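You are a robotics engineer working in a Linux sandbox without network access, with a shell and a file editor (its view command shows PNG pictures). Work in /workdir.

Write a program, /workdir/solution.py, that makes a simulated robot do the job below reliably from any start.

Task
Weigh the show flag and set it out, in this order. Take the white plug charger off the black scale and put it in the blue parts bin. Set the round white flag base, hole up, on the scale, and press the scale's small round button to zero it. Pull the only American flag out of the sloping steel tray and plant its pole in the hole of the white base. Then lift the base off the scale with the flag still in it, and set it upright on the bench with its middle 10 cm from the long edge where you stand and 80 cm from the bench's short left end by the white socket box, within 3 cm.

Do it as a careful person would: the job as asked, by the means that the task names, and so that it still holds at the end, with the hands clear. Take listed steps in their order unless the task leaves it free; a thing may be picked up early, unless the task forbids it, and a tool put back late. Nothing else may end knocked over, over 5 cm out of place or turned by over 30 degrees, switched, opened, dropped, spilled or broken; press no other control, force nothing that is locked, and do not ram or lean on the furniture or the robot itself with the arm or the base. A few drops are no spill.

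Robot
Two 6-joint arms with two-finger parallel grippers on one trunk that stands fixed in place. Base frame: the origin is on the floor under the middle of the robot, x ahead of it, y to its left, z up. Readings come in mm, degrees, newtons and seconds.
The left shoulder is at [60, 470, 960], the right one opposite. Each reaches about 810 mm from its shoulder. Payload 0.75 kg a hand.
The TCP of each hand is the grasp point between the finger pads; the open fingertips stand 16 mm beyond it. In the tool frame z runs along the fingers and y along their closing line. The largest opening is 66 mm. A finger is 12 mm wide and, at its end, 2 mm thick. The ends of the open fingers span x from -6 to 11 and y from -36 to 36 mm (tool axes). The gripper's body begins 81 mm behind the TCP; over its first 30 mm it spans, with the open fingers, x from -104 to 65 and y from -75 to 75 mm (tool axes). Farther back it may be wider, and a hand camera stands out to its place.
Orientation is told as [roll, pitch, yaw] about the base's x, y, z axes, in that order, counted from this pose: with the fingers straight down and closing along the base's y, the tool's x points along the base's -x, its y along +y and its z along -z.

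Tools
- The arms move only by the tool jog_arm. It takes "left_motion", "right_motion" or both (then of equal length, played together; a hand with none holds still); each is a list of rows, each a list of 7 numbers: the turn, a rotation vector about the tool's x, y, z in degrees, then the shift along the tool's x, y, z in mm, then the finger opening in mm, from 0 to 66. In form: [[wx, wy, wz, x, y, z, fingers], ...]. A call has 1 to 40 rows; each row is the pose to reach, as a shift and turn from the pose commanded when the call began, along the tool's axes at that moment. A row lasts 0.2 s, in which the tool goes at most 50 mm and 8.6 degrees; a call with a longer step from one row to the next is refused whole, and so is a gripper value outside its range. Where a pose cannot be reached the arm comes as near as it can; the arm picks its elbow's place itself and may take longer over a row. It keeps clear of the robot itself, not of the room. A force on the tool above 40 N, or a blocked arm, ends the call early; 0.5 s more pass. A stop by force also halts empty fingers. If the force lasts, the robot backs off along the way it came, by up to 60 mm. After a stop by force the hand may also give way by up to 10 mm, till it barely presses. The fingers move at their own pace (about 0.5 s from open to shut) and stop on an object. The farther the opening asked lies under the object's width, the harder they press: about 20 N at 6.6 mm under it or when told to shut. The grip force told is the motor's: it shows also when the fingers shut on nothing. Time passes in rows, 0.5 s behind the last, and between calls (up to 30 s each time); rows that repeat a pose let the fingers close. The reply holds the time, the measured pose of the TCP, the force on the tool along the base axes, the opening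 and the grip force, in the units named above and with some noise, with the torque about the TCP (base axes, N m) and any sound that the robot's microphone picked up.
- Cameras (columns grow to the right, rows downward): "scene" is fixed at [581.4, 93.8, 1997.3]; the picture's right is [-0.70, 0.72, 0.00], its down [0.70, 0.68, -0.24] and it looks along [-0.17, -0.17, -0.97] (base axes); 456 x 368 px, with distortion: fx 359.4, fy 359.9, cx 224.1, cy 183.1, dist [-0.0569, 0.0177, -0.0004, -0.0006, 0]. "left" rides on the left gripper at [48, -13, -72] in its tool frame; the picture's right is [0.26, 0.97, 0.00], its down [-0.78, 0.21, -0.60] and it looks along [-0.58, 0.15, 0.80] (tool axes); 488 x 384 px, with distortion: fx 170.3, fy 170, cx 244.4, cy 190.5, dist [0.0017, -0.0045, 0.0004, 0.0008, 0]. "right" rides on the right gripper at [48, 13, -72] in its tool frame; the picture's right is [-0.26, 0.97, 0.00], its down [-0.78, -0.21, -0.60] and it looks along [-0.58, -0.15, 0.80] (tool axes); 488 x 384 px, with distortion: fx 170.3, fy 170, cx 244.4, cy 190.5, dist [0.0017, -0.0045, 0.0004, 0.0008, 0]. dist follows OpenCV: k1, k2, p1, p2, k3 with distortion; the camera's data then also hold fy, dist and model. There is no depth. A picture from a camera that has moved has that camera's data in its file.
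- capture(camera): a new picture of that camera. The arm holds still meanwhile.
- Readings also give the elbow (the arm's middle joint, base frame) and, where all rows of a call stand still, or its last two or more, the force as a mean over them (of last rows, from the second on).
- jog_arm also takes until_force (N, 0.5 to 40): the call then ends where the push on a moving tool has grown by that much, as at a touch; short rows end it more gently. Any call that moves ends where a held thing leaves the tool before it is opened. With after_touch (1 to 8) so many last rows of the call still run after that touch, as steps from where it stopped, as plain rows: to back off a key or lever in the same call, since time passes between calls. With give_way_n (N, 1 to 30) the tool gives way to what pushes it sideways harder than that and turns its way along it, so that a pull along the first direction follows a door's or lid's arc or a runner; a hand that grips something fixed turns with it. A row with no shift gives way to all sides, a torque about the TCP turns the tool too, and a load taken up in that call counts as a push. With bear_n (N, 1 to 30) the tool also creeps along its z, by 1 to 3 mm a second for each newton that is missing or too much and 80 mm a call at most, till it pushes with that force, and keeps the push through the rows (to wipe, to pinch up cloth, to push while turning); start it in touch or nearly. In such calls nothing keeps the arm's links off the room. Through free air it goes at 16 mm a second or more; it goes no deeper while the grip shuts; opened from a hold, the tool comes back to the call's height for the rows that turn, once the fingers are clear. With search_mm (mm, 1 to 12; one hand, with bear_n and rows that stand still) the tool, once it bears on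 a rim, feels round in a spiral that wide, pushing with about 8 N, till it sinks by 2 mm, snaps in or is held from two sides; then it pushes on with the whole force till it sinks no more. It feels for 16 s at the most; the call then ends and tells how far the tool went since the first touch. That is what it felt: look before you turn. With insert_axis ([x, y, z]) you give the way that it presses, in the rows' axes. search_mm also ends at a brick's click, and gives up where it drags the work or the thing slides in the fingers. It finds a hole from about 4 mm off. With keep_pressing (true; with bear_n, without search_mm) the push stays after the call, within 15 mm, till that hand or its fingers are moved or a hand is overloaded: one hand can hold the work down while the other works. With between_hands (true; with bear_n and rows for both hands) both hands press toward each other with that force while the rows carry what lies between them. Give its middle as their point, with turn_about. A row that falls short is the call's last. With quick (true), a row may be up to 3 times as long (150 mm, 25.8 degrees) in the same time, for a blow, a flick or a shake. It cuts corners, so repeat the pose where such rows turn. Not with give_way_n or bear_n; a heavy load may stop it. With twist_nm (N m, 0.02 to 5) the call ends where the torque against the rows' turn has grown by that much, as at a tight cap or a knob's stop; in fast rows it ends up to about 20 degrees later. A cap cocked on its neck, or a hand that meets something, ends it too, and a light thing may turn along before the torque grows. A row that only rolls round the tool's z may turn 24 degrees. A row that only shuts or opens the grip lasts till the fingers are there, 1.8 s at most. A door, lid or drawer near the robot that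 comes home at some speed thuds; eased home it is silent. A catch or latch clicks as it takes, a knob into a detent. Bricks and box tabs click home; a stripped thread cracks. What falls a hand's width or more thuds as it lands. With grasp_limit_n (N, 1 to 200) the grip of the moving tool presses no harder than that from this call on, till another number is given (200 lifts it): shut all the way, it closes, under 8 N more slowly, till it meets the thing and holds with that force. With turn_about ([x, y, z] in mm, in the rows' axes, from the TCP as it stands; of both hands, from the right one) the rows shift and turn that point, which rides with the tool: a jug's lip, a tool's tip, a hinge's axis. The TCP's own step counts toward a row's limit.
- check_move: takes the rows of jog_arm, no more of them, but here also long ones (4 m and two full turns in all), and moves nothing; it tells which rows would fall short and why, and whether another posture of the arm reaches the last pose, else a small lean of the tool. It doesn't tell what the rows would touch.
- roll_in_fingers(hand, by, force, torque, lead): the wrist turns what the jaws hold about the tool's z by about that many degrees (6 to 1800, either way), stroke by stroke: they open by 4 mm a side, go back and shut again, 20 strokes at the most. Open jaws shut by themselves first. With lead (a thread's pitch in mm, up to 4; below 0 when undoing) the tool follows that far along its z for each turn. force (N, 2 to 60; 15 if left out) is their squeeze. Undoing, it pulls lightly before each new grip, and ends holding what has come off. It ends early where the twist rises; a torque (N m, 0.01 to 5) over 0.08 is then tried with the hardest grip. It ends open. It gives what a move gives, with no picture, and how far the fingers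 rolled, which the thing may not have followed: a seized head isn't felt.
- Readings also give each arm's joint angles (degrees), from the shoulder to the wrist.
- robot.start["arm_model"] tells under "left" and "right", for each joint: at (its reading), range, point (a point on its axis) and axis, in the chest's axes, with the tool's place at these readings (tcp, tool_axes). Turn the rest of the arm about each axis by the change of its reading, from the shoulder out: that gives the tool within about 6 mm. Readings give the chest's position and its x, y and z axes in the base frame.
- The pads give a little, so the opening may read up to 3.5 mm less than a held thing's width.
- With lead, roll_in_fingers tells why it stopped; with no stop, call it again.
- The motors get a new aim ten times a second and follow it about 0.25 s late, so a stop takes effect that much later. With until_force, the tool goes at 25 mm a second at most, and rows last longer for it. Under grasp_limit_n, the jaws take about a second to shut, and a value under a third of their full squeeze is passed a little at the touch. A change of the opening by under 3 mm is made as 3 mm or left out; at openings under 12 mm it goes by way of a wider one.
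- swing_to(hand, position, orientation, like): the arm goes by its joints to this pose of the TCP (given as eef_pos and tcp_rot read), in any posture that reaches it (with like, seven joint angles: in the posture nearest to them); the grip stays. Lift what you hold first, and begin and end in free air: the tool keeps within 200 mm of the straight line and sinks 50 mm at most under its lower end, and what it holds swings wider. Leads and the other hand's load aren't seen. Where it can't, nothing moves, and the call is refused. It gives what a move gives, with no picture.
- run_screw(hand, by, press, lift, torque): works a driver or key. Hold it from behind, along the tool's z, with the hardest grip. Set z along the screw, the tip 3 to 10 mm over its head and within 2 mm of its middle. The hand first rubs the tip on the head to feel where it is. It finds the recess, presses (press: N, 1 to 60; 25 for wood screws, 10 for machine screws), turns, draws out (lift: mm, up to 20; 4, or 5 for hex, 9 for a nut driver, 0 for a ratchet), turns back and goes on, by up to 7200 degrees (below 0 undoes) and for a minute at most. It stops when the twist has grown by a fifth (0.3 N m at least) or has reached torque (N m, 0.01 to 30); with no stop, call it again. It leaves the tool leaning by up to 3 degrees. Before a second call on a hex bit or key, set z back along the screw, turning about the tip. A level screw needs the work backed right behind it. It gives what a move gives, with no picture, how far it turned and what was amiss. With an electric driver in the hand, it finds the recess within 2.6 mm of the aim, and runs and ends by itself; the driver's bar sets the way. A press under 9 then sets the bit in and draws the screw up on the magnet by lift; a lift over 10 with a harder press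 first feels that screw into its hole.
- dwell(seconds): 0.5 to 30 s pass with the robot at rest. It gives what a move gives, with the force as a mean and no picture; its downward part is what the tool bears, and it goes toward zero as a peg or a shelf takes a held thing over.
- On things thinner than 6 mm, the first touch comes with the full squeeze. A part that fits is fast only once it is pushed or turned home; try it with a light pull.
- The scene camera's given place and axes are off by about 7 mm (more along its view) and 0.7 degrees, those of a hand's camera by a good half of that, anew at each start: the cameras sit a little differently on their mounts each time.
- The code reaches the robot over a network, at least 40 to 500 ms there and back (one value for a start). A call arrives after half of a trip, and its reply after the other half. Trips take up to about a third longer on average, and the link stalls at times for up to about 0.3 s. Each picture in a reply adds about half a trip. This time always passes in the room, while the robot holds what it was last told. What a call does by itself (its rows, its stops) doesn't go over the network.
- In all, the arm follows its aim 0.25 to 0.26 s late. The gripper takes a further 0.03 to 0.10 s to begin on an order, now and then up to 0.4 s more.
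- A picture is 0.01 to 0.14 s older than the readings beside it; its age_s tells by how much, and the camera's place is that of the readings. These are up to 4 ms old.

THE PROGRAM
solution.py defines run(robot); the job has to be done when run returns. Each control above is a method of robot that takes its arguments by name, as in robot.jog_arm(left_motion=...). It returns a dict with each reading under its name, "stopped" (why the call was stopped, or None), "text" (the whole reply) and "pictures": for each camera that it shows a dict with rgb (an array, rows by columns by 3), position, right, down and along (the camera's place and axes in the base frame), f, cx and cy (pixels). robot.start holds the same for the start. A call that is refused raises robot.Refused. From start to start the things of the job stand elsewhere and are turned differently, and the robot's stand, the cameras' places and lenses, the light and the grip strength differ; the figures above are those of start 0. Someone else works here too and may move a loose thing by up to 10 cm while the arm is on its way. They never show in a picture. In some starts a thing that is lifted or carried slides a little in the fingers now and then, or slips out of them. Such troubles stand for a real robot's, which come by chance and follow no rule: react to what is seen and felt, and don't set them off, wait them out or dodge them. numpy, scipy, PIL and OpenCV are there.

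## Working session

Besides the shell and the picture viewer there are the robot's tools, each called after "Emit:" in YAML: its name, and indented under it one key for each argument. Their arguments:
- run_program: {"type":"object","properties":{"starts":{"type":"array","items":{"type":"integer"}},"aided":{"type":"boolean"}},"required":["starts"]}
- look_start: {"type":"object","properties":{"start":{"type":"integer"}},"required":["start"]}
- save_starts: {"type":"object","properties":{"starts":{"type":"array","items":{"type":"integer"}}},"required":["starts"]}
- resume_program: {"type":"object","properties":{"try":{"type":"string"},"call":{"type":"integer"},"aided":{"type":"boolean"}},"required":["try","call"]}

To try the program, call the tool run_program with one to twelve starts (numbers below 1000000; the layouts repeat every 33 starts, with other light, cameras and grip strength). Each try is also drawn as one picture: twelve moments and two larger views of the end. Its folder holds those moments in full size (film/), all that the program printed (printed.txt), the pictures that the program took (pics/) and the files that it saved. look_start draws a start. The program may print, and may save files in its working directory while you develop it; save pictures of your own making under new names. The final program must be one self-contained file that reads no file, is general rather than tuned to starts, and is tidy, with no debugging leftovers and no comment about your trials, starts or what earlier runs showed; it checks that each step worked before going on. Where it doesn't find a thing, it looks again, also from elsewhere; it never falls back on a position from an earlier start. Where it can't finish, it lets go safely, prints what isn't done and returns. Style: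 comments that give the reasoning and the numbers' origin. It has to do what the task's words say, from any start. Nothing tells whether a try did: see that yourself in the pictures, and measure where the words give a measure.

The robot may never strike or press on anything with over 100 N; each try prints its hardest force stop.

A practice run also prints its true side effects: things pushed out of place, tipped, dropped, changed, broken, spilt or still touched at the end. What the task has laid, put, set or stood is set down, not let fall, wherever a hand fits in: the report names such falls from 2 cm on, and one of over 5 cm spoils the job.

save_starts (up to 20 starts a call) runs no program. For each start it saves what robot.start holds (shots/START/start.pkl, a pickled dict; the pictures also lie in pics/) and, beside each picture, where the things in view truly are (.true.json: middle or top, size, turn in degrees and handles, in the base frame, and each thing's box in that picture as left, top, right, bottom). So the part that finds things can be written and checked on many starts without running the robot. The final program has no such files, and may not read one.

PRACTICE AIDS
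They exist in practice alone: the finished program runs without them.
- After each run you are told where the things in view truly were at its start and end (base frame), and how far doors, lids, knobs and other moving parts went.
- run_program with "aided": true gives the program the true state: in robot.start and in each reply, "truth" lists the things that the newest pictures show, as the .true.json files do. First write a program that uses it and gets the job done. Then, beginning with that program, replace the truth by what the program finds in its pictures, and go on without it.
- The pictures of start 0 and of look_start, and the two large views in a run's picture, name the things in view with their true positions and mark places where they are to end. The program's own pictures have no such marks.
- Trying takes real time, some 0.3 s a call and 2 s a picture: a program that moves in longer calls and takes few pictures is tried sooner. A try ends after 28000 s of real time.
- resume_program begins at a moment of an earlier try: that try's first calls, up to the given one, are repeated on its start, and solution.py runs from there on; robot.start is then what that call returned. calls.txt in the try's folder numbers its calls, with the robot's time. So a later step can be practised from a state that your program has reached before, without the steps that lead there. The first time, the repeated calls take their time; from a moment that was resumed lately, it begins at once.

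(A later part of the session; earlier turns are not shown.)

```bash
cd /workdir && cat src/40_calib.py src/50_arm.py
```

```text
# ---------------------------------------------------------------------------------------------
# Calibration: the motors' zeros are off by up to a few degrees, and the cameras sit a little askew
# ---------------------------------------------------------------------------------------------

class Calibration:
    """The errors of the joints' zeros and of the cameras' mounts, found from overlapping pictures."""

    # Per arm: six joints, then its camera's turn and shift. Last the scene camera's turn and shift.
    # The spreads follow the robot's description.
    SPREAD = np.r_[np.tile([0.7, 0.4, 0.4, 3, 3, 3, 0.35, 0.35, 0.35, 3, 3, 6], 2), [0.7] * 3, 7, 7, 15]

    def __init__(self):
        self.errors = np.zeros(len(self.SPREAD))

    def joint_errors(self, side, errors=None):
        return (self.errors if errors is None else errors)[12 * SIDES.index(side):][:6]

    def camera_poses(self, views, errors=None):
        errors = self.errors if errors is None else errors
        poses = np.array([view.told_pose for view in views])
        for camera, start in (("left", 6), ("right", 18), ("scene", 24)):
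            own = [k for k, view in enumerate(views) if view.camera == camera]
            if own and camera in SIDES:
                joints = np.array([views[k].joints for k in own])
                true = tool_at(camera, joints + self.joint_errors(camera, errors))
                poses[own] = true @ inverse(tool_at(camera, joints)) @ poses[own]
            poses[own] = poses[own] @ shift(errors[start + 3:start + 6]) @ swivel(errors[start:start + 3])
        return poses

    def place(self, views):
        for view, pose in zip(views, self.camera_poses(views)):
            view.pose = pose

    def solve(self, views, bench):
        """Fits the errors to the views; tells how far, in mm, the views then still disagree."""
        x, y = pos(bench)[:2]
        area = (x - 40, x + 620), (y - 1180, y - 150)
        pairs = self._match_corners(views, area)
        if len(pairs) < 60:
            return np.inf
        for scale in (10, 3, 1):
            self._fit(views, lambda poses: self._ray_misses(poses, pairs), scale)
        misses = np.abs(self._ray_misses(self.camera_poses(views), pairs))
        good = pairs[misses < 3]
        for search in (6, 3):
            marks = self._match_grain(views, area, search)
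            self._fit(views, lambda poses: np.r_[0.5 * self._ray_misses(poses, good),
                                                 self._mark_misses(poses, marks)], 1)
        return np.median(np.abs(self._ray_misses(self.camera_poses(views), pairs)))

    def _fit(self, views, misses, scale):
        def residuals(errors):
            miss = misses(self.camera_poses(views, errors)) / scale
            return np.r_[np.sign(miss) * np.sqrt(np.log1p(miss * miss)), errors / self.SPREAD]  # Cauchy's loss

        self.errors = least_squares(residuals, self.errors, x_scale=self.SPREAD, max_nfev=25).x
        self.place(views)

    @staticmethod
    def _match_corners(views, area):
        """SIFT features that two views share: rows of both views' numbers and both bearings.

        Seen as from above, all views have one scale and heading, which makes matching easy.
        """
        step = 1.5
        grid = level_grid(*area, BENCH_TOP + 15, step)
        sift, found = cv2.SIFT_create(contrastThreshold=0.02), []
        for view in views:
            grey = view.sample(cv2.cvtColor(view.rgb, cv2.COLOR_RGB2GRAY), view.project(grid)[0], 0)
            keys, codes = sift.detectAndCompute(grey, cv2.erode(np.uint8(view.sees(grid)), np.ones((9, 9))))
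            points = np.array([grid[0, 0] + [key.pt[1] * step, key.pt[0] * step, 0] for key in keys])
            found.append((points, np.array([key.angle for key in keys]), codes))
        pairs = []
        for a, b in itertools.combinations(range(len(views)), 2):
            (points_a, angles_a, codes_a), (points_b, angles_b, codes_b) = found[a], found[b]
            if min(len(points_a), len(points_b)) < 3:
                continue
            for best, second in cv2.BFMatcher().knnMatch(codes_a, codes_b, k=2):
                i, j = best.queryIdx, best.trainIdx
                if (best.distance < 0.7 * second.distance and abs(wrap(angles_a[i] - angles_b[j])) < 25
                        and np.linalg.norm(points_a[i] - points_b[j]) < 90):
                    pairs.append([a, b, *views[a].bearings(points_a[i]), *views[b].bearings(points_b[j])])
        return np.array(pairs)

    @staticmethod
    def _ray_misses(poses, pairs):
        """By how much the two rays to each shared feature miss each other."""
        a, b = poses[pairs[:, 0].astype(int)], poses[pairs[:, 1].astype(int)]
        across = np.cross(np.einsum("nij,nj->ni", a[:, :3, :3], pairs[:, 2:5]),
                          np.einsum("nij,nj->ni", b[:, :3, :3], pairs[:, 5:8]))
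        return ((pos(b) - pos(a)) * across).sum(1) / np.maximum(np.linalg.norm(across, axis=1), 0.15)

    @staticmethod
    def _match_grain(views, area, search):
        """Patches of the bench top's faint mottle in several views: patch number, view, bearing.

        They are known to lie at the bench's height, which the features on other things are not.
        """
        step, half = 1.5, 14
        grid = level_grid(*area, BENCH_TOP, step)
        grains, bare, sharpness = [], [], []
        for view in views:
            colours = view.look_up(grid)
            blur = np.linalg.norm(grid - view.eye, axis=-1) ** 2 / (view.eye[2] - BENCH_TOP)
            plain = bare_bench(colours) & (blur < 750)
            weight = cv2.erode(np.uint8(plain), np.ones((5, 5))).astype(np.float32)
            light = np.nan_to_num(lightness(colours)) * weight
            fine, coarse = (cv2.GaussianBlur(light, (0, 0), s) / (cv2.GaussianBlur(weight, (0, 0), s) + 1e-4)
                            for s in (1.3, 7))
            grains.append((fine - coarse) * weight)
            bare.append(cv2.blur(weight, (2 * half + 5,) * 2) > 0.97)
            sharpness.append(-blur)
        marks, edge = [], half + search + 1
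        places = itertools.product(range(edge, grid.shape[0] - edge, 18), range(edge, grid.shape[1] - edge, 18))
        for number, (i, j) in enumerate(places):
            seen = [k for k in range(len(views)) if bare[k][i, j]]
            if len(seen) < 2:
                continue
            model = grains[max(seen, key=lambda k: sharpness[k][i, j])][i - half:i + half + 1, j - half:j + half + 1]
            for k in seen:
                fit = cv2.matchTemplate(grains[k][i - edge:i + edge + 1, j - edge:j + edge + 1], model,
                                        cv2.TM_CCOEFF_NORMED)
                a, b = np.unravel_index(fit.argmax(), fit.shape)
                if fit[a, b] > 0.6 and min(a, b) > 0 and max(a, b) < len(fit) - 1:
                    offset = np.array([summit(fit[:, b], a), summit(fit[a], b), search + 1]) - search - 1
                    marks.append([number, k, *views[k].bearings(grid[i, j] + step * offset)])
        return np.reshape(marks, (-1, 5))

    @staticmethod
    def _mark_misses(poses, marks):
        """How far each view puts a patch from where the views put it on average."""
        cameras, numbers = poses[marks[:, 1].astype(int)], marks[:, 0].astype(int)
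        rays = np.einsum("nij,nj->ni", cameras[:, :3, :3], marks[:, 2:])
        spots = pos(cameras) + rays * (BENCH_TOP - pos(cameras)[:, 2:]) / rays[:, 2:]
        counts = np.bincount(numbers)[numbers]
        return np.concatenate([spots[:, k] - np.bincount(numbers, spots[:, k])[numbers] / counts for k in (0, 1)])


def summit(values, index):
    """Where the parabola through a peak of sampled values and its two neighbours has its top."""
    before, top, after = values[index - 1:index + 2]
    return index + 0.5 * (before - after) / min(before - 2 * top + after, -1e-9)


def bare_bench(colours):
    """Which cells of a picture from above show nothing but the bench's top, its commonest colour."""
    light, blue = (cv2.GaussianBlur(image, (0, 0), 1.2) for image in (lightness(colours), blueness(colours)))
    slope = np.hypot(*np.gradient(light))
    smooth = slope < 0.02
    if not smooth.any():
        return smooth
    brown = smooth & (blue < np.percentile(blue[smooth], 40) + 0.1)
    return smooth & (np.abs(light - np.median(light[brown])) < 0.45) & (np.abs(blue - np.median(blue[brown])) < 0.08)


# ---------------------------------------------------------------------------------------------
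# Driving one arm
# ---------------------------------------------------------------------------------------------

WIDE = 66.0                                     # the fingers' largest opening
FAST, GENTLE, SLOW = 40.0, 22.0, 7.0            # top speeds in mm per row; jog_arm allows 50


class Arm:
    """Moves an arm along planned joint angles in spite of its sag and friction.

    All poses and angles that pass in and out are true ones; only the rows sent are the motors'.
    """

    def __init__(self, side, link):
        self.side, self.link = side, link
        self.gap = link.reply[side + "_finger_gap"]         # as last ordered
        self.command = read_pose(link.reply, side)          # rows count from here
        self.command_known = False
        self.lag_trim = np.zeros((2, 6))

    @property
    def errors(self):
        return self.link.calibration.joint_errors(self.side)

    @property
    def told_joints(self):
        """From the told pose, which is finer than the told angles, unless that is ambiguous."""
        rough = read_joints(self.link.reply, self.side)
        fine = joints_for(self.side, read_pose(self.link.reply, self.side))
        return fine if np.abs(fine - rough).max() < 4 else rough

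    @property
    def joints(self):
        return self.told_joints + self.errors

    @property
    def pose(self):
        return tool_at(self.side, self.joints)

    @property
    def width(self):
        return self.link.reply[self.side + "_finger_gap"]

    def lag_band(self, joints):
        """How far each joint rests from its command after turning forward, and after turning back.

        Measured by stepping each joint to and fro. The shoulder's figure grows with the arm's
        overhang; lag_trim holds what the moves of this run add to the figures.
        """
        elbow, wrist, _ = links(self.side, joints)
        overhang = sum(np.linalg.norm((point - SHOULDER[self.side])[:2]) for point in (elbow, wrist)) / 2
        band = np.array([[-0.17, 0.4, 0.15, -0.2, -0.2, -0.3],
                         [0.17, 0.83 + 0.0041 * overhang, 0.95, 0.2, 0.4, 0.3]]) + self.lag_trim
        return band[0], np.maximum(band[1], band[0])

    def sync(self):
        """At the start and after a stop the command is unknown: orders the present pose outright."""
        if self.command_known:
            return
        joints = self.told_joints
        joints = joints - np.mean(self.lag_band(joints), 0)
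        self.command = tool_at(self.side, joints)
        angles = Rotation.from_matrix((self.command @ aim(0, 0))[:3, :3]).as_euler("xyz", degrees=True)
        self.link.call("swing_to", hand=self.side, position=pos(self.command).tolist(), orientation=angles.tolist(),
                       like=np.insert(joints * SENSE[self.side], 2, 0).tolist())
        self.command_known = True

    def send(self, commands, **options):
        """Plays commanded poses as rows, with more rows put in where a step would be too long."""
        poses = [self.command]
        for pose in commands:
            step = inverse(poses[-1]) @ pose
            count = int(max(np.linalg.norm(pos(step)) / 48, np.linalg.norm(turn_of(step)) / 8.2)) + 1
            poses.extend(blend(poses[-1], pose, np.arange(1, count + 1) / count))
        for first in range(1, len(poses), 40):
            steps = inverse(self.command) @ np.array(poses[first:first + 40])
            rows = np.c_[turn_of(steps), pos(steps), np.full(len(steps), self.gap)]
            reply = self.link.call("jog_arm", **{self.side + "_motion": rows.tolist()}, **options)
            self.command = self.command @ steps[-1]
            if reply["stopped"]:
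                self.command_known = False
                raise Setback(f"{self.side} arm: {reply['stopped']}")

    def follow(self, leg, speed, learn=False):
        """Goes from where the arm is along a leg of joint angles.

        With the elbow nearly straight, friction alone can read as 40 N and stop the arm. It then
        goes on more slowly.
        """
        for slowing in (1, 2, 4):
            try:
                return self._play(leg, speed / slowing, learn)
            except Setback as stop:
                if slowing == 4 or "force" not in str(stop) or self.joints[2] > 60:
                    raise
                leg = leg[np.argmin(np.linalg.norm((leg[:-1] - self.joints) * JOINT_LEVER, axis=1)):]

    def _play(self, leg, speed, learn):
        """Sends a leg as rows that ease in and out, and that lead each joint by its lag."""
        self.sync()
        leg = np.vstack([self.joints, leg[1:]]) - self.errors
        tools = tool_at(self.side, leg)
        steps = inverse(tools[:-1]) @ tools[1:]
        travel = np.max([np.linalg.norm(pos(steps), axis=1), 6 * np.linalg.norm(turn_of(steps), axis=1),
                         4 * np.abs(np.diff(leg, axis=0)).max(1)], 0)
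        travel *= np.interp(leg[1:, 2], [36, 55], [2.2, 1])     # stretched, friction reads as a large force
        along = np.r_[0, np.cumsum(travel + 1e-6)]
        count = int(max(1.6 * along[-1] / speed, np.sqrt(along[-1] / 2))) + 1
        marks = along[-1] * (1 - np.cos(np.pi * np.arange(count + 1) / count)) / 2
        wanted = np.array([np.interp(marks, along, angles) for angles in leg.T]).T
        # A joint that turns round stands still until its command has crossed the band of lag, so
        # the command crosses it within the first tenth of a degree.
        lag = np.nan_to_num(leg[0] - joints_for(self.side, self.command))
        commands = []
        for before, joints in zip(wanted, wanted[1:]):
            low, high = self.lag_band(joints)
            change = joints - before
            lag = np.where(change > 0, np.maximum(lag - 20 * change, np.minimum(low, lag + 20 * change)),
                           np.minimum(lag - 20 * change, np.maximum(high, lag + 20 * change)))
            commands.append(joints - lag)
        self.send(tool_at(self.side, np.array(commands)))
        if learn:
            at_edge = np.abs(np.array([low, high]) - lag) < 0.02
            gain = np.array([0.5, 0.6, 0.6, 0.2, 0.4, 0.2])     # the roll joints read noisily
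            self.lag_trim = np.clip(self.lag_trim + at_edge * gain * (self.told_joints - wanted[-1]), -1, 1)

    def glide(self, pose, speed=SLOW, learn=False):
        """Takes the tool straight to a pose."""
        leg = joints_for(self.side, blend(self.pose, pose, np.linspace(0, 1, 25)))
        if not np.isfinite(leg).all() or np.abs(np.diff(leg, axis=0)).max() > 25:
            raise Setback(f"the {self.side} arm has no straight way to {pos(pose).round()}")
        self.follow(leg, speed, learn)

    def settle(self, pose, within=1.5, speed=SLOW):
        """The same, and corrects what the readings then show to be missing."""
        for _ in range(4):
            self.glide(pose, speed, learn=True)
            if np.linalg.norm(pos(self.pose) - pos(pose)) < within:
                break

    def rest(self):
        """Takes the lead off the joints. With it, friction lets them creep on by some mm in ten seconds."""
        self.sync()
        joints = self.told_joints
        self.send([tool_at(self.side, joints - np.mean(self.lag_band(joints), 0))])

    def press(self, force, back, **options):
        """Pushes straight down till it bears with a force, then rises by back. Tells how low the tool got."""
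        self.sync()
        down = -UP @ self.command[:3, :3]
        try:
            self.send([self.command] * 12, bear_n=force, insert_axis=down.tolist(), **options)
            lowest = self.pose
            self.send([raised(self.command, back * k / 4) for k in range(1, 5)])
        finally:
            self.command_known = False      # the robot has shifted it to make the force
        return lowest

    def fingers(self, gap, **options):
        self.sync()
        self.gap = float(np.clip(gap, 0, WIDE))
        self.send([self.command], **options)


class Link:
    """The calls to the robot, with its latest readings and the calibration that corrects them."""

    def __init__(self, robot):
        self.robot, self.reply, self.calibration = robot, robot.start, Calibration()

    def call(self, name, **arguments):
        self.reply = getattr(self.robot, name)(**arguments)
        return self.reply

    def view(self, camera):
        view = View(camera, self.robot.capture(camera=camera)["pictures"][camera], self.reply)
        self.calibration.place([view])
        return view
```

```bash
cd /workdir && cat src/70_cell.py src/80_move.py
```

```text
# ---------------------------------------------------------------------------------------------
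# The robot in its room: safe moves and looks
# ---------------------------------------------------------------------------------------------

# The share of an outline that lies on edges is 0.6 to 0.9 for the thing itself, and for chance
# clutter mostly under 0.3.
GOOD_FIT, POOR_FIT = 0.5, 0.3


def combos(*axes):
    """All combinations of the values on these axes, as one flat array per axis."""
    return [values.ravel() for values in np.meshgrid(*axes, indexing="ij")]


def cheapest(costs):
    """The index of the least cost in an array of any shape."""
    return np.unravel_index(np.argmin(costs), np.shape(costs))


def pointing(target, azimuth, tilt, distance, roll=0.0):
    """Tool poses that point at a target, which the hand's camera then sees just clear of the fingers."""
    distance = np.asarray(distance, float)
    return shift(target) @ aim(azimuth, tilt, roll) @ shift(np.stack([0 * distance - 8, 0 * distance, -distance], -1))


class Cell:
    """Both arms, and what is known of the things around them."""

    def __init__(self, robot):
        self.link = Link(robot)
        self.arms = {side: Arm(side, self.link) for side in SIDES}
        self.bench = None
        self.things = {}                                # name: pose, of what stands free
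        self.held = {side: {} for side in SIDES}        # name: pose in the tool's axes

    def space(self, side, without=(), gap=None, planning=False):
        """The obstacles for an arm; when planning ahead, without its load and the other arm."""
        boxes = furniture_boxes(self.bench)
        for name, pose in self.things.items():
            if name not in without:
                boxes += thing_boxes(name, pose)
        if "scale" not in self.things:
            # Until the things are found, the tray's place is rough too, and the flag stands in it.
            boxes += [box(self.bench, (-40, 400), (-1000, -150), (0, 70)),
                      box(self.bench @ TRAY, (-125, 25), (-110, 25), (0, 260))]
        gap = self.arms[side].width if gap is None else gap
        if planning:
            return Space(side, gap, boxes)
        other = self.arms[OTHER[side]]
        return Space(side, gap, boxes, arm_balls(other.side, other.joints, other.width, self.load(other.side)),
                     self.load(side))

    def load(self, side, names=THING_BALLS):
        return np.vstack([NO_BALLS] + [moved_balls(pose, THING_BALLS[name])
                                       for name, pose in self.held[side].items() if name in names])

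    def holder(self, name):
        return next((side for side in SIDES if name in self.held[side]), None)

    def attach(self, side, names):
        for name in names:
            self.held[side][name] = inverse(self.arms[side].pose) @ self.things.pop(name)

    def detach(self, side):
        for name, pose in self.held[side].items():
            self.things[name] = self.arms[side].pose @ pose
        self.held[side] = {}

    # Moves

    def travel(self, side, pose, margin=22.0, speed=FAST):
        """Takes a hand to a pose by any free way."""
        arm = self.arms[side]
        start, goal = np.clip(arm.joints, JOINT_LOW, JOINT_HIGH), joints_for(side, pose)
        for room in (margin, 0.7 * margin, 0.4 * margin):
            legs = joint_path(self.space(side), start, goal, room)
            if legs:
                for leg in legs:
                    arm.follow(leg, speed if room == margin else GENTLE)
                return
        raise Setback(f"the {side} arm finds no free way to {pos(pose).round()}")

    def carry(self, side, pose):
        """The same with what it holds kept upright, and as low as the things in the way allow."""
        arm = self.arms[side]
        lean = np.degrees(np.cross(arm.pose[:3, :3] @ pose[2, :3], UP))
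        if np.linalg.norm(lean) > 3:
            arm.glide(shift(pos(arm.pose)) @ swivel(lean) @ shift(-pos(arm.pose)) @ arm.pose)
        start = tool_at(side, np.clip(arm.joints, JOINT_LOW + 0.3, JOINT_HIGH - 0.3))
        for headroom, margin in ((10, 14), (70, 14), (70, 7), (200, 7)):
            legs = upright_path(self.space(side), start, pose, margin, max(start[2, 3], pose[2, 3]) + headroom)
            if legs:
                for leg in legs:
                    arm.follow(leg, GENTLE)
                return
        raise Setback(f"the {side} arm finds no way to carry its load to {pos(pose).round()}")

    def park(self, side):
        """Folds an arm up above its shoulder, turned a little outward, away from the other's work."""
        joints = np.array([10 if side == "left" else -10, -38, 95, 0, 100, 0])
        if np.abs(self.arms[side].joints - joints).max() > 6:
            self.travel(side, tool_at(side, joints), margin=35)

    # Looks

    def view(self, camera):
        view = self.link.view(camera)
        for side in SIDES:
            view.hide_balls(moved_balls(self.arms[side].pose, self.load(side, ("charger", "base"))), 3)
        return view

    def viewpoints(self, side, target, distance, tilts, size, unlike=()):
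        """Poses with a free sight of a place, the best first, and their costs.

        They lie at about that distance and, if there is room, in other directions than the eyes given.
        """
        azimuth, tilt, far, roll = combos(np.arange(-180, 180, 15), tilts, distance * np.array([1, 1.3, 1.7, 2.2, 3]),
                                          [0, -60, 60, 180])
        poses = pointing(target, azimuth, tilt, far, roll)
        eyes = apply(poses, [CAMERA_BALL[side][:3]])[:, 0]
        space = self.space(side)
        cost = space.strain(poses, 25) + 2 * np.log(far / distance) + np.abs(roll) / 300
        for eye in unlike:
            cost += 6 * (unit((eyes - target)[:, :2]) @ unit((eye - target)[:2])) ** 2
        return ((poses[k], cost[k]) for k in np.argsort(cost)[:np.isfinite(cost).sum()]
                if space.in_sight(eyes[k], target, size))

    def look_at(self, sides, target, distance=110.0, tilts=(0, 15, 30, 45), size=60.0, unlike=()):
        """A view of a place, by whichever of these hands gets the best one."""
        best = [(*first, side) for side in sides
                if (first := next(self.viewpoints(side, target, distance, tilts, size, unlike), None))]
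        if not best:
            raise Setback(f"no hand can get a look at {np.round(target)}")
        pose, _, side = min(best, key=lambda option: option[1])
        self.travel(side, pose, 25)
        return self.view(side)

    def survey_poses(self, side, count, rng):
        """Poses that look at the bench's front strip, with the wrist bent in many different ways."""
        tries = 4000
        spots = apply(self.bench, rng.uniform([60, -860, 0], [380, -400, 0], (tries, 3)))
        distance = rng.uniform(130, 380, tries)
        poses = pointing(spots, bearing(spots - SHOULDER[side]) + rng.uniform(-70, 70, tries),
                         rng.uniform(-15, 50, tries), distance, rng.uniform(-150, 150, tries))
        joints = joints_for(side, poses)
        free = self.space(side, planning=True).clearance(joints) > 55
        free &= ((joints > [-80, -35, 48, -110, 25, -150]) & (joints < [80, 70, 145, 110, 115, 150])).all(1)
        if free.sum() < count:
            raise Setback(f"the {side} hand has too few places to look from")
        poses, joints, worth = poses[free], joints[free], distance[free] ** -0.7
        spread = joints / [25, 30, 50, 45, 30, 70]
        chosen = [int(np.argmax(worth))]
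        while len(chosen) < count:
            chosen.append(int(np.argmax(cdist(spread, spread[chosen]).min(1) * worth)))
        tour, here = [], self.arms[side].joints
        while chosen:
            chosen.sort(key=lambda k: -np.linalg.norm((joints[k] - here) * JOINT_LEVER))
            tour.append(chosen.pop())
            here = joints[tour[-1]]
        return poses[tour]

    # Keeping track of the things

    def on_scale(self, point):
        return "scale" in self.things and (np.abs(apply(inverse(self.things["scale"]), [point])[0, :2]) < [108, 84]).all()

    def relocate(self, name, pose):
        """Notes a thing's new pose; what stands on the scale or in the base has gone with it."""
        old = self.things.get(name, pose)
        if name == "base":
            pose = shift(pos(pose) - pos(old)) @ old        # it is round: pictures don't tell its heading
        riders = [rider for rider, place in self.things.items() if rider in THING_BALLS and (
            name == "scale" and self.on_scale(pos(place)) or name == "base" and np.linalg.norm(pos(place) - pos(old)) < 15)]
        self.things.update({rider: pose @ inverse(old) @ self.things[rider] for rider in riders})
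        self.things[name] = pose

    def search(self, name, views, middle, reach):
        """Looks for a thing near a place, on the bench or on the scale; tells whether it was found."""
        look, area = APPEARANCES[name], middle[:2, None] + np.outer(np.broadcast_to(reach, 2), [-1, 1])
        floors = (0.0, SCALE_HEIGHT) if name in THING_BALLS else (0.0,)
        fits = [fit_outline(look, views, pose) for floor in floors
                for pose in likely_poses(look, views, area, BENCH_TOP + floor)
                if len(floors) == 1 or self.on_scale(pos(pose)) == (floor > 0)]
        fits = [(pose, share) for pose, share in fits if share >= GOOD_FIT]
        if fits:
            self.relocate(name, max(fits, key=lambda fit: fit[1])[0])
        return bool(fits)

    def refit(self, name, views):
        """Tells whether the views show a thing where it was last known, and if so refines its pose."""
        pose, share = fit_outline(APPEARANCES[name], views, self.things[name])
        if share >= GOOD_FIT:
            self.relocate(name, pose)
        return share >= GOOD_FIT

    def watch(self):
        """Someone may move things at any time: looks for those that the scene camera misses at their place."""
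        scene = self.view("scene")
        for name in [name for name in APPEARANCES if name in self.things]:
            if fit_outline(APPEARANCES[name], [scene], self.things[name])[1] < POOR_FIT:
                self.look_for(name)

    def look_for(self, name):
        """Finds a thing within 130 mm of where it was last known, with new looks from changing directions."""
        sides = [side for side in SIDES if "pole" not in self.held[side]]       # a flag must not be swung about
        views = []
        for distance in (110, 110, 200, 300):
            views.append(self.look_at(sides, pos(self.things[name]), distance, size=90, unlike=[v.eye for v in views]))
            if self.refit(name, views[-1:]) or len(views) > 1 and self.search(name, views, pos(self.things[name]), 130):
                return
        raise Setback(f"the {name} is not to be seen")

    def make_sure(self, side, name):
        """With a hand poised at a thing, refines the thing's pose; a setback if it has been moved."""
        arm, planned = self.arms[side], self.things[name]
        poised = arm.pose
        if not self.refit(name, [self.view(side)]):
            self.look_for(name)         # glare or the hand itself may only have hidden it
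        change = inverse(planned) @ self.things[name]
        if np.linalg.norm(pos(change)) > 10 or np.linalg.norm(turn_of(change)) > 10:
            raise Setback(f"the {name} has been moved")
        if not self.held[OTHER[side]]:
            self.park(OTHER[side])
        if np.linalg.norm(pos(arm.pose) - pos(poised)) > 5:
            self.travel(side, poised)
        return self.things[name] @ inverse(planned)


# ---------------------------------------------------------------------------------------------
# Picking things up and setting them down
# ---------------------------------------------------------------------------------------------

HOVER = 55.0                # how far before a grip the hand stops for a last look
HEADINGS = turn("z", np.arange(0, 360, 5))


@dataclass
class Handling:
    """The ways to pick a thing up."""

    names: tuple            # the thing, and what comes along with it
    grips: np.ndarray       # tool poses in its own axes
    guises: np.ndarray      # poses, in its own axes, that the fingers may take it to have
    penalties: np.ndarray   # what each guise costs
    width: float            # between the fingers
    release: float          # the opening that lets it go
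    round: bool             # whether any heading is as good as another


def charger_handling():
    """Across its body, from either end; if need be a little off its middle or askew."""
    azimuth, tilt, roll = combos([0, 180], [0, 12, 24, 35, 45, 55], [0, 180])
    askew, along = combos([0, -10, 10, -20, 20], [0, -6, 6])
    return Handling(("charger",), backed(raised(aim(azimuth, tilt, roll), 14), 4),
                    shift(np.outer(along, [1, 0, 0])) @ turn("z", askew), (askew / 10) ** 2 + abs(along) / 30,
                    CHARGER_WIDTH, 46, False)


def base_handling(with_flag):
    """By its hub, as the disc is wider than the hand opens. Past a flag the hand has to lean far."""
    tilts = np.array([58, 63] if with_flag else [15, 30, 42, 52, 60])
    return Handling(("base", "pole", "cloth") if with_flag else ("base",), backed(raised(aim(0 * tilts, tilts), 24), 8),
                    HEADINGS, np.zeros(len(HEADINGS)), 22, 56, True)


@dataclass
class Destination:
    """Where a thing may be set down."""

    poses: np.ndarray
    costs: np.ndarray
    lift: float             # from how high it is lowered
    final: bool = True


class Mover(Cell):
    """Plans and carries out transfers, by way of a free spot on the bench where no one arm can do it."""

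    def site_strain(self, side, way, poses, lift, taking):
        """The strain, for each pose of a thing and each grip, of taking it up or setting it down."""
        space = self.space(side, way.names[:2] if taking else way.names, WIDE if taking else way.release, True)
        tools = poses[..., None, :, :] @ way.grips
        strain = space.line_strain(tools, lift * UP)
        if taking or way.round:
            free = np.isfinite(strain)
            strain[free] = np.maximum(strain[free], space.approach_strain(tools[free], HOVER))
        return strain

    def setting_costs(self, side, way, destination):
        return self.site_strain(side, way, destination.poses, destination.lift, False) + destination.costs[:, None]

    def stopovers(self, way, destination):
        """Free spots on the bench, each at the cost of going on from there with the better arm."""
        x, y = combos(np.arange(55, 340, 35), np.arange(-930, -350, 35))
        spots = apply(self.bench, np.c_[x, y, 0 * x])
        room = self.space("left", way.names, planning=True).gaps(np.c_[spots + 30 * UP, 0 * x])[1:].min(0)
        spots = spots[room > 55]
        spots = spots[np.argsort(np.linalg.norm(spots[:, :2] - [450, 0], axis=1))[:24]]     # both arms reach there
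        poses = shift(spots)[:, None] @ HEADINGS[::1 if way.round else 3]
        onward = np.min([(self.site_strain(side, way, poses, 30, True)
                          + self.setting_costs(side, way, destination).min(0)).min(-1) for side in SIDES], 0)
        if way.round:
            onward[:] = onward.min(1, keepdims=True, initial=np.inf)
        useful = np.isfinite(onward)
        return Destination(poses[useful], onward[useful] + 1, 30, final=False)

    def plan_transfer(self, way, destination):
        """The arm, the grip (as a handling with only that one) and the destination for a thing's next move."""
        guises = self.things[way.names[0]] @ way.guises
        taking = np.array([(self.site_strain(side, way, guises, 30, True) + way.penalties[:, None]).min(0)
                           for side in SIDES])
        best = (np.inf,)
        for direct in (True, False):
            place = destination if direct else self.stopovers(way, destination)
            costs = taking + [self.setting_costs(side, way, place).min(0, initial=np.inf) for side in SIDES]
            if costs.min() < best[0]:
                side, grip = cheapest(costs)
                best = costs.min(), SIDES[side], replace(way, grips=way.grips[[grip]]), place
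            if best[0] < 6:     # no way with a stopover costs less
                break
        if len(best) == 1:
            raise Setback(f"no arm can move the {way.names[0]} from where it is")
        return best[1:]

    def take(self, side, way):
        """Grips a thing, in the one way given, and lifts it a little."""
        arm, name = self.arms[side], way.names[0]
        self.park(OTHER[side])
        arm.fingers(WIDE)
        guise = way.guises[np.argmin(self.site_strain(side, way, self.things[name] @ way.guises, 30, True)[:, 0]
                                     + way.penalties)] @ way.grips[0]
        tool = self.things[name] @ guise
        self.travel(side, backed(tool, HOVER))
        tool = self.make_sure(side, name) @ tool
        arm.settle(backed(tool, 25), 2)
        arm.settle(tool, 2)
        arm.fingers(0)
        if not -6 < arm.width - way.width < 8:
            raise Setback(f"the fingers shut to {arm.width:.0f} mm, not on the {name}")
        self.attach(side, way.names)
        arm.glide(raised(arm.pose, 30))

    def set_down(self, side, way, destination, support=None):
        """Carries what a hand holds to the best place of a destination, lowers it and lets go."""
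        arm, name = self.arms[side], way.names[0]
        way = replace(way, grips=inverse(self.held[side][name])[None])
        costs = self.setting_costs(side, way, destination)[:, 0]
        if not np.isfinite(costs).any():
            raise Setback(f"the {side} arm cannot set the {name} down there")
        tools = destination.poses @ way.grips[0]
        costs += np.linalg.norm(turn_of(inverse(arm.pose) @ tools), axis=1) / 200
        tool = tools[np.argmin(costs)]
        (self.carry if way.round else self.travel)(side, raised(tool, destination.lift))
        if support:
            tool = self.make_sure(side, support) @ tool
        arm.settle(raised(tool, 12), 2)
        if abs(arm.width - way.width) > 8:
            raise Setback(f"the {name} is no longer between the fingers")
        arm.glide(raised(tool, -1.5))       # the soft arm then rests it with a newton or two
        arm.fingers(way.release)
        self.detach(side)
        arm.glide(backed(tool, HOVER) if way.round else raised(tool, destination.lift))

    def bring(self, way, destination, support=None):
        """Moves a thing to a destination, from where it stands or from the hand that holds it."""
        name = way.names[0]
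        while True:
            side, place = self.holder(name), destination
            if side is None:
                side, chosen, place = self.plan_transfer(way, destination)
                self.take(side, chosen)
            else:
                chosen = replace(way, grips=inverse(self.held[side][name])[None])
                if not np.isfinite(self.setting_costs(side, chosen, place)).any():
                    place = self.stopovers(way, destination)
            self.set_down(side, way, place, support if place.final else None)
            if place.final:
                return side
            self.park(side)

    def recover(self):
        """After a setback: notes what has left the fingers, and draws empty hands clear."""
        for side, arm in self.arms.items():
            held = self.held[side]
            if held and arm.width < 0.4 * (POLE_WIDTH if len(held) == 2 else 22):
                self.detach(side)
                for name in held:
                    place = pos(self.things[name])
                    floor = BENCH_TOP + SCALE_HEIGHT * self.on_scale(place)
                    self.things[name] = shift([*place[:2], floor]) @ turn("z", bearing(self.things[name][:3, 0]))
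            if not self.held[side] and self.bench is not None:
                arm.fingers(max(arm.gap, min(arm.width + 20, WIDE)))
                ways = [backed(arm.pose, HOVER), raised(arm.pose, HOVER), raised(backed(arm.pose, 35), 35)]
                room = [self.space(side).clearance(joints_for(side, blend(arm.pose, way, [0, .3, .6, 1]))) for way in ways]
                best = int(np.argmax([along[1:].sum() for along in room]))
                if room[best][0] < min(15, room[best][-1]):
                    arm.glide(ways[best])
```

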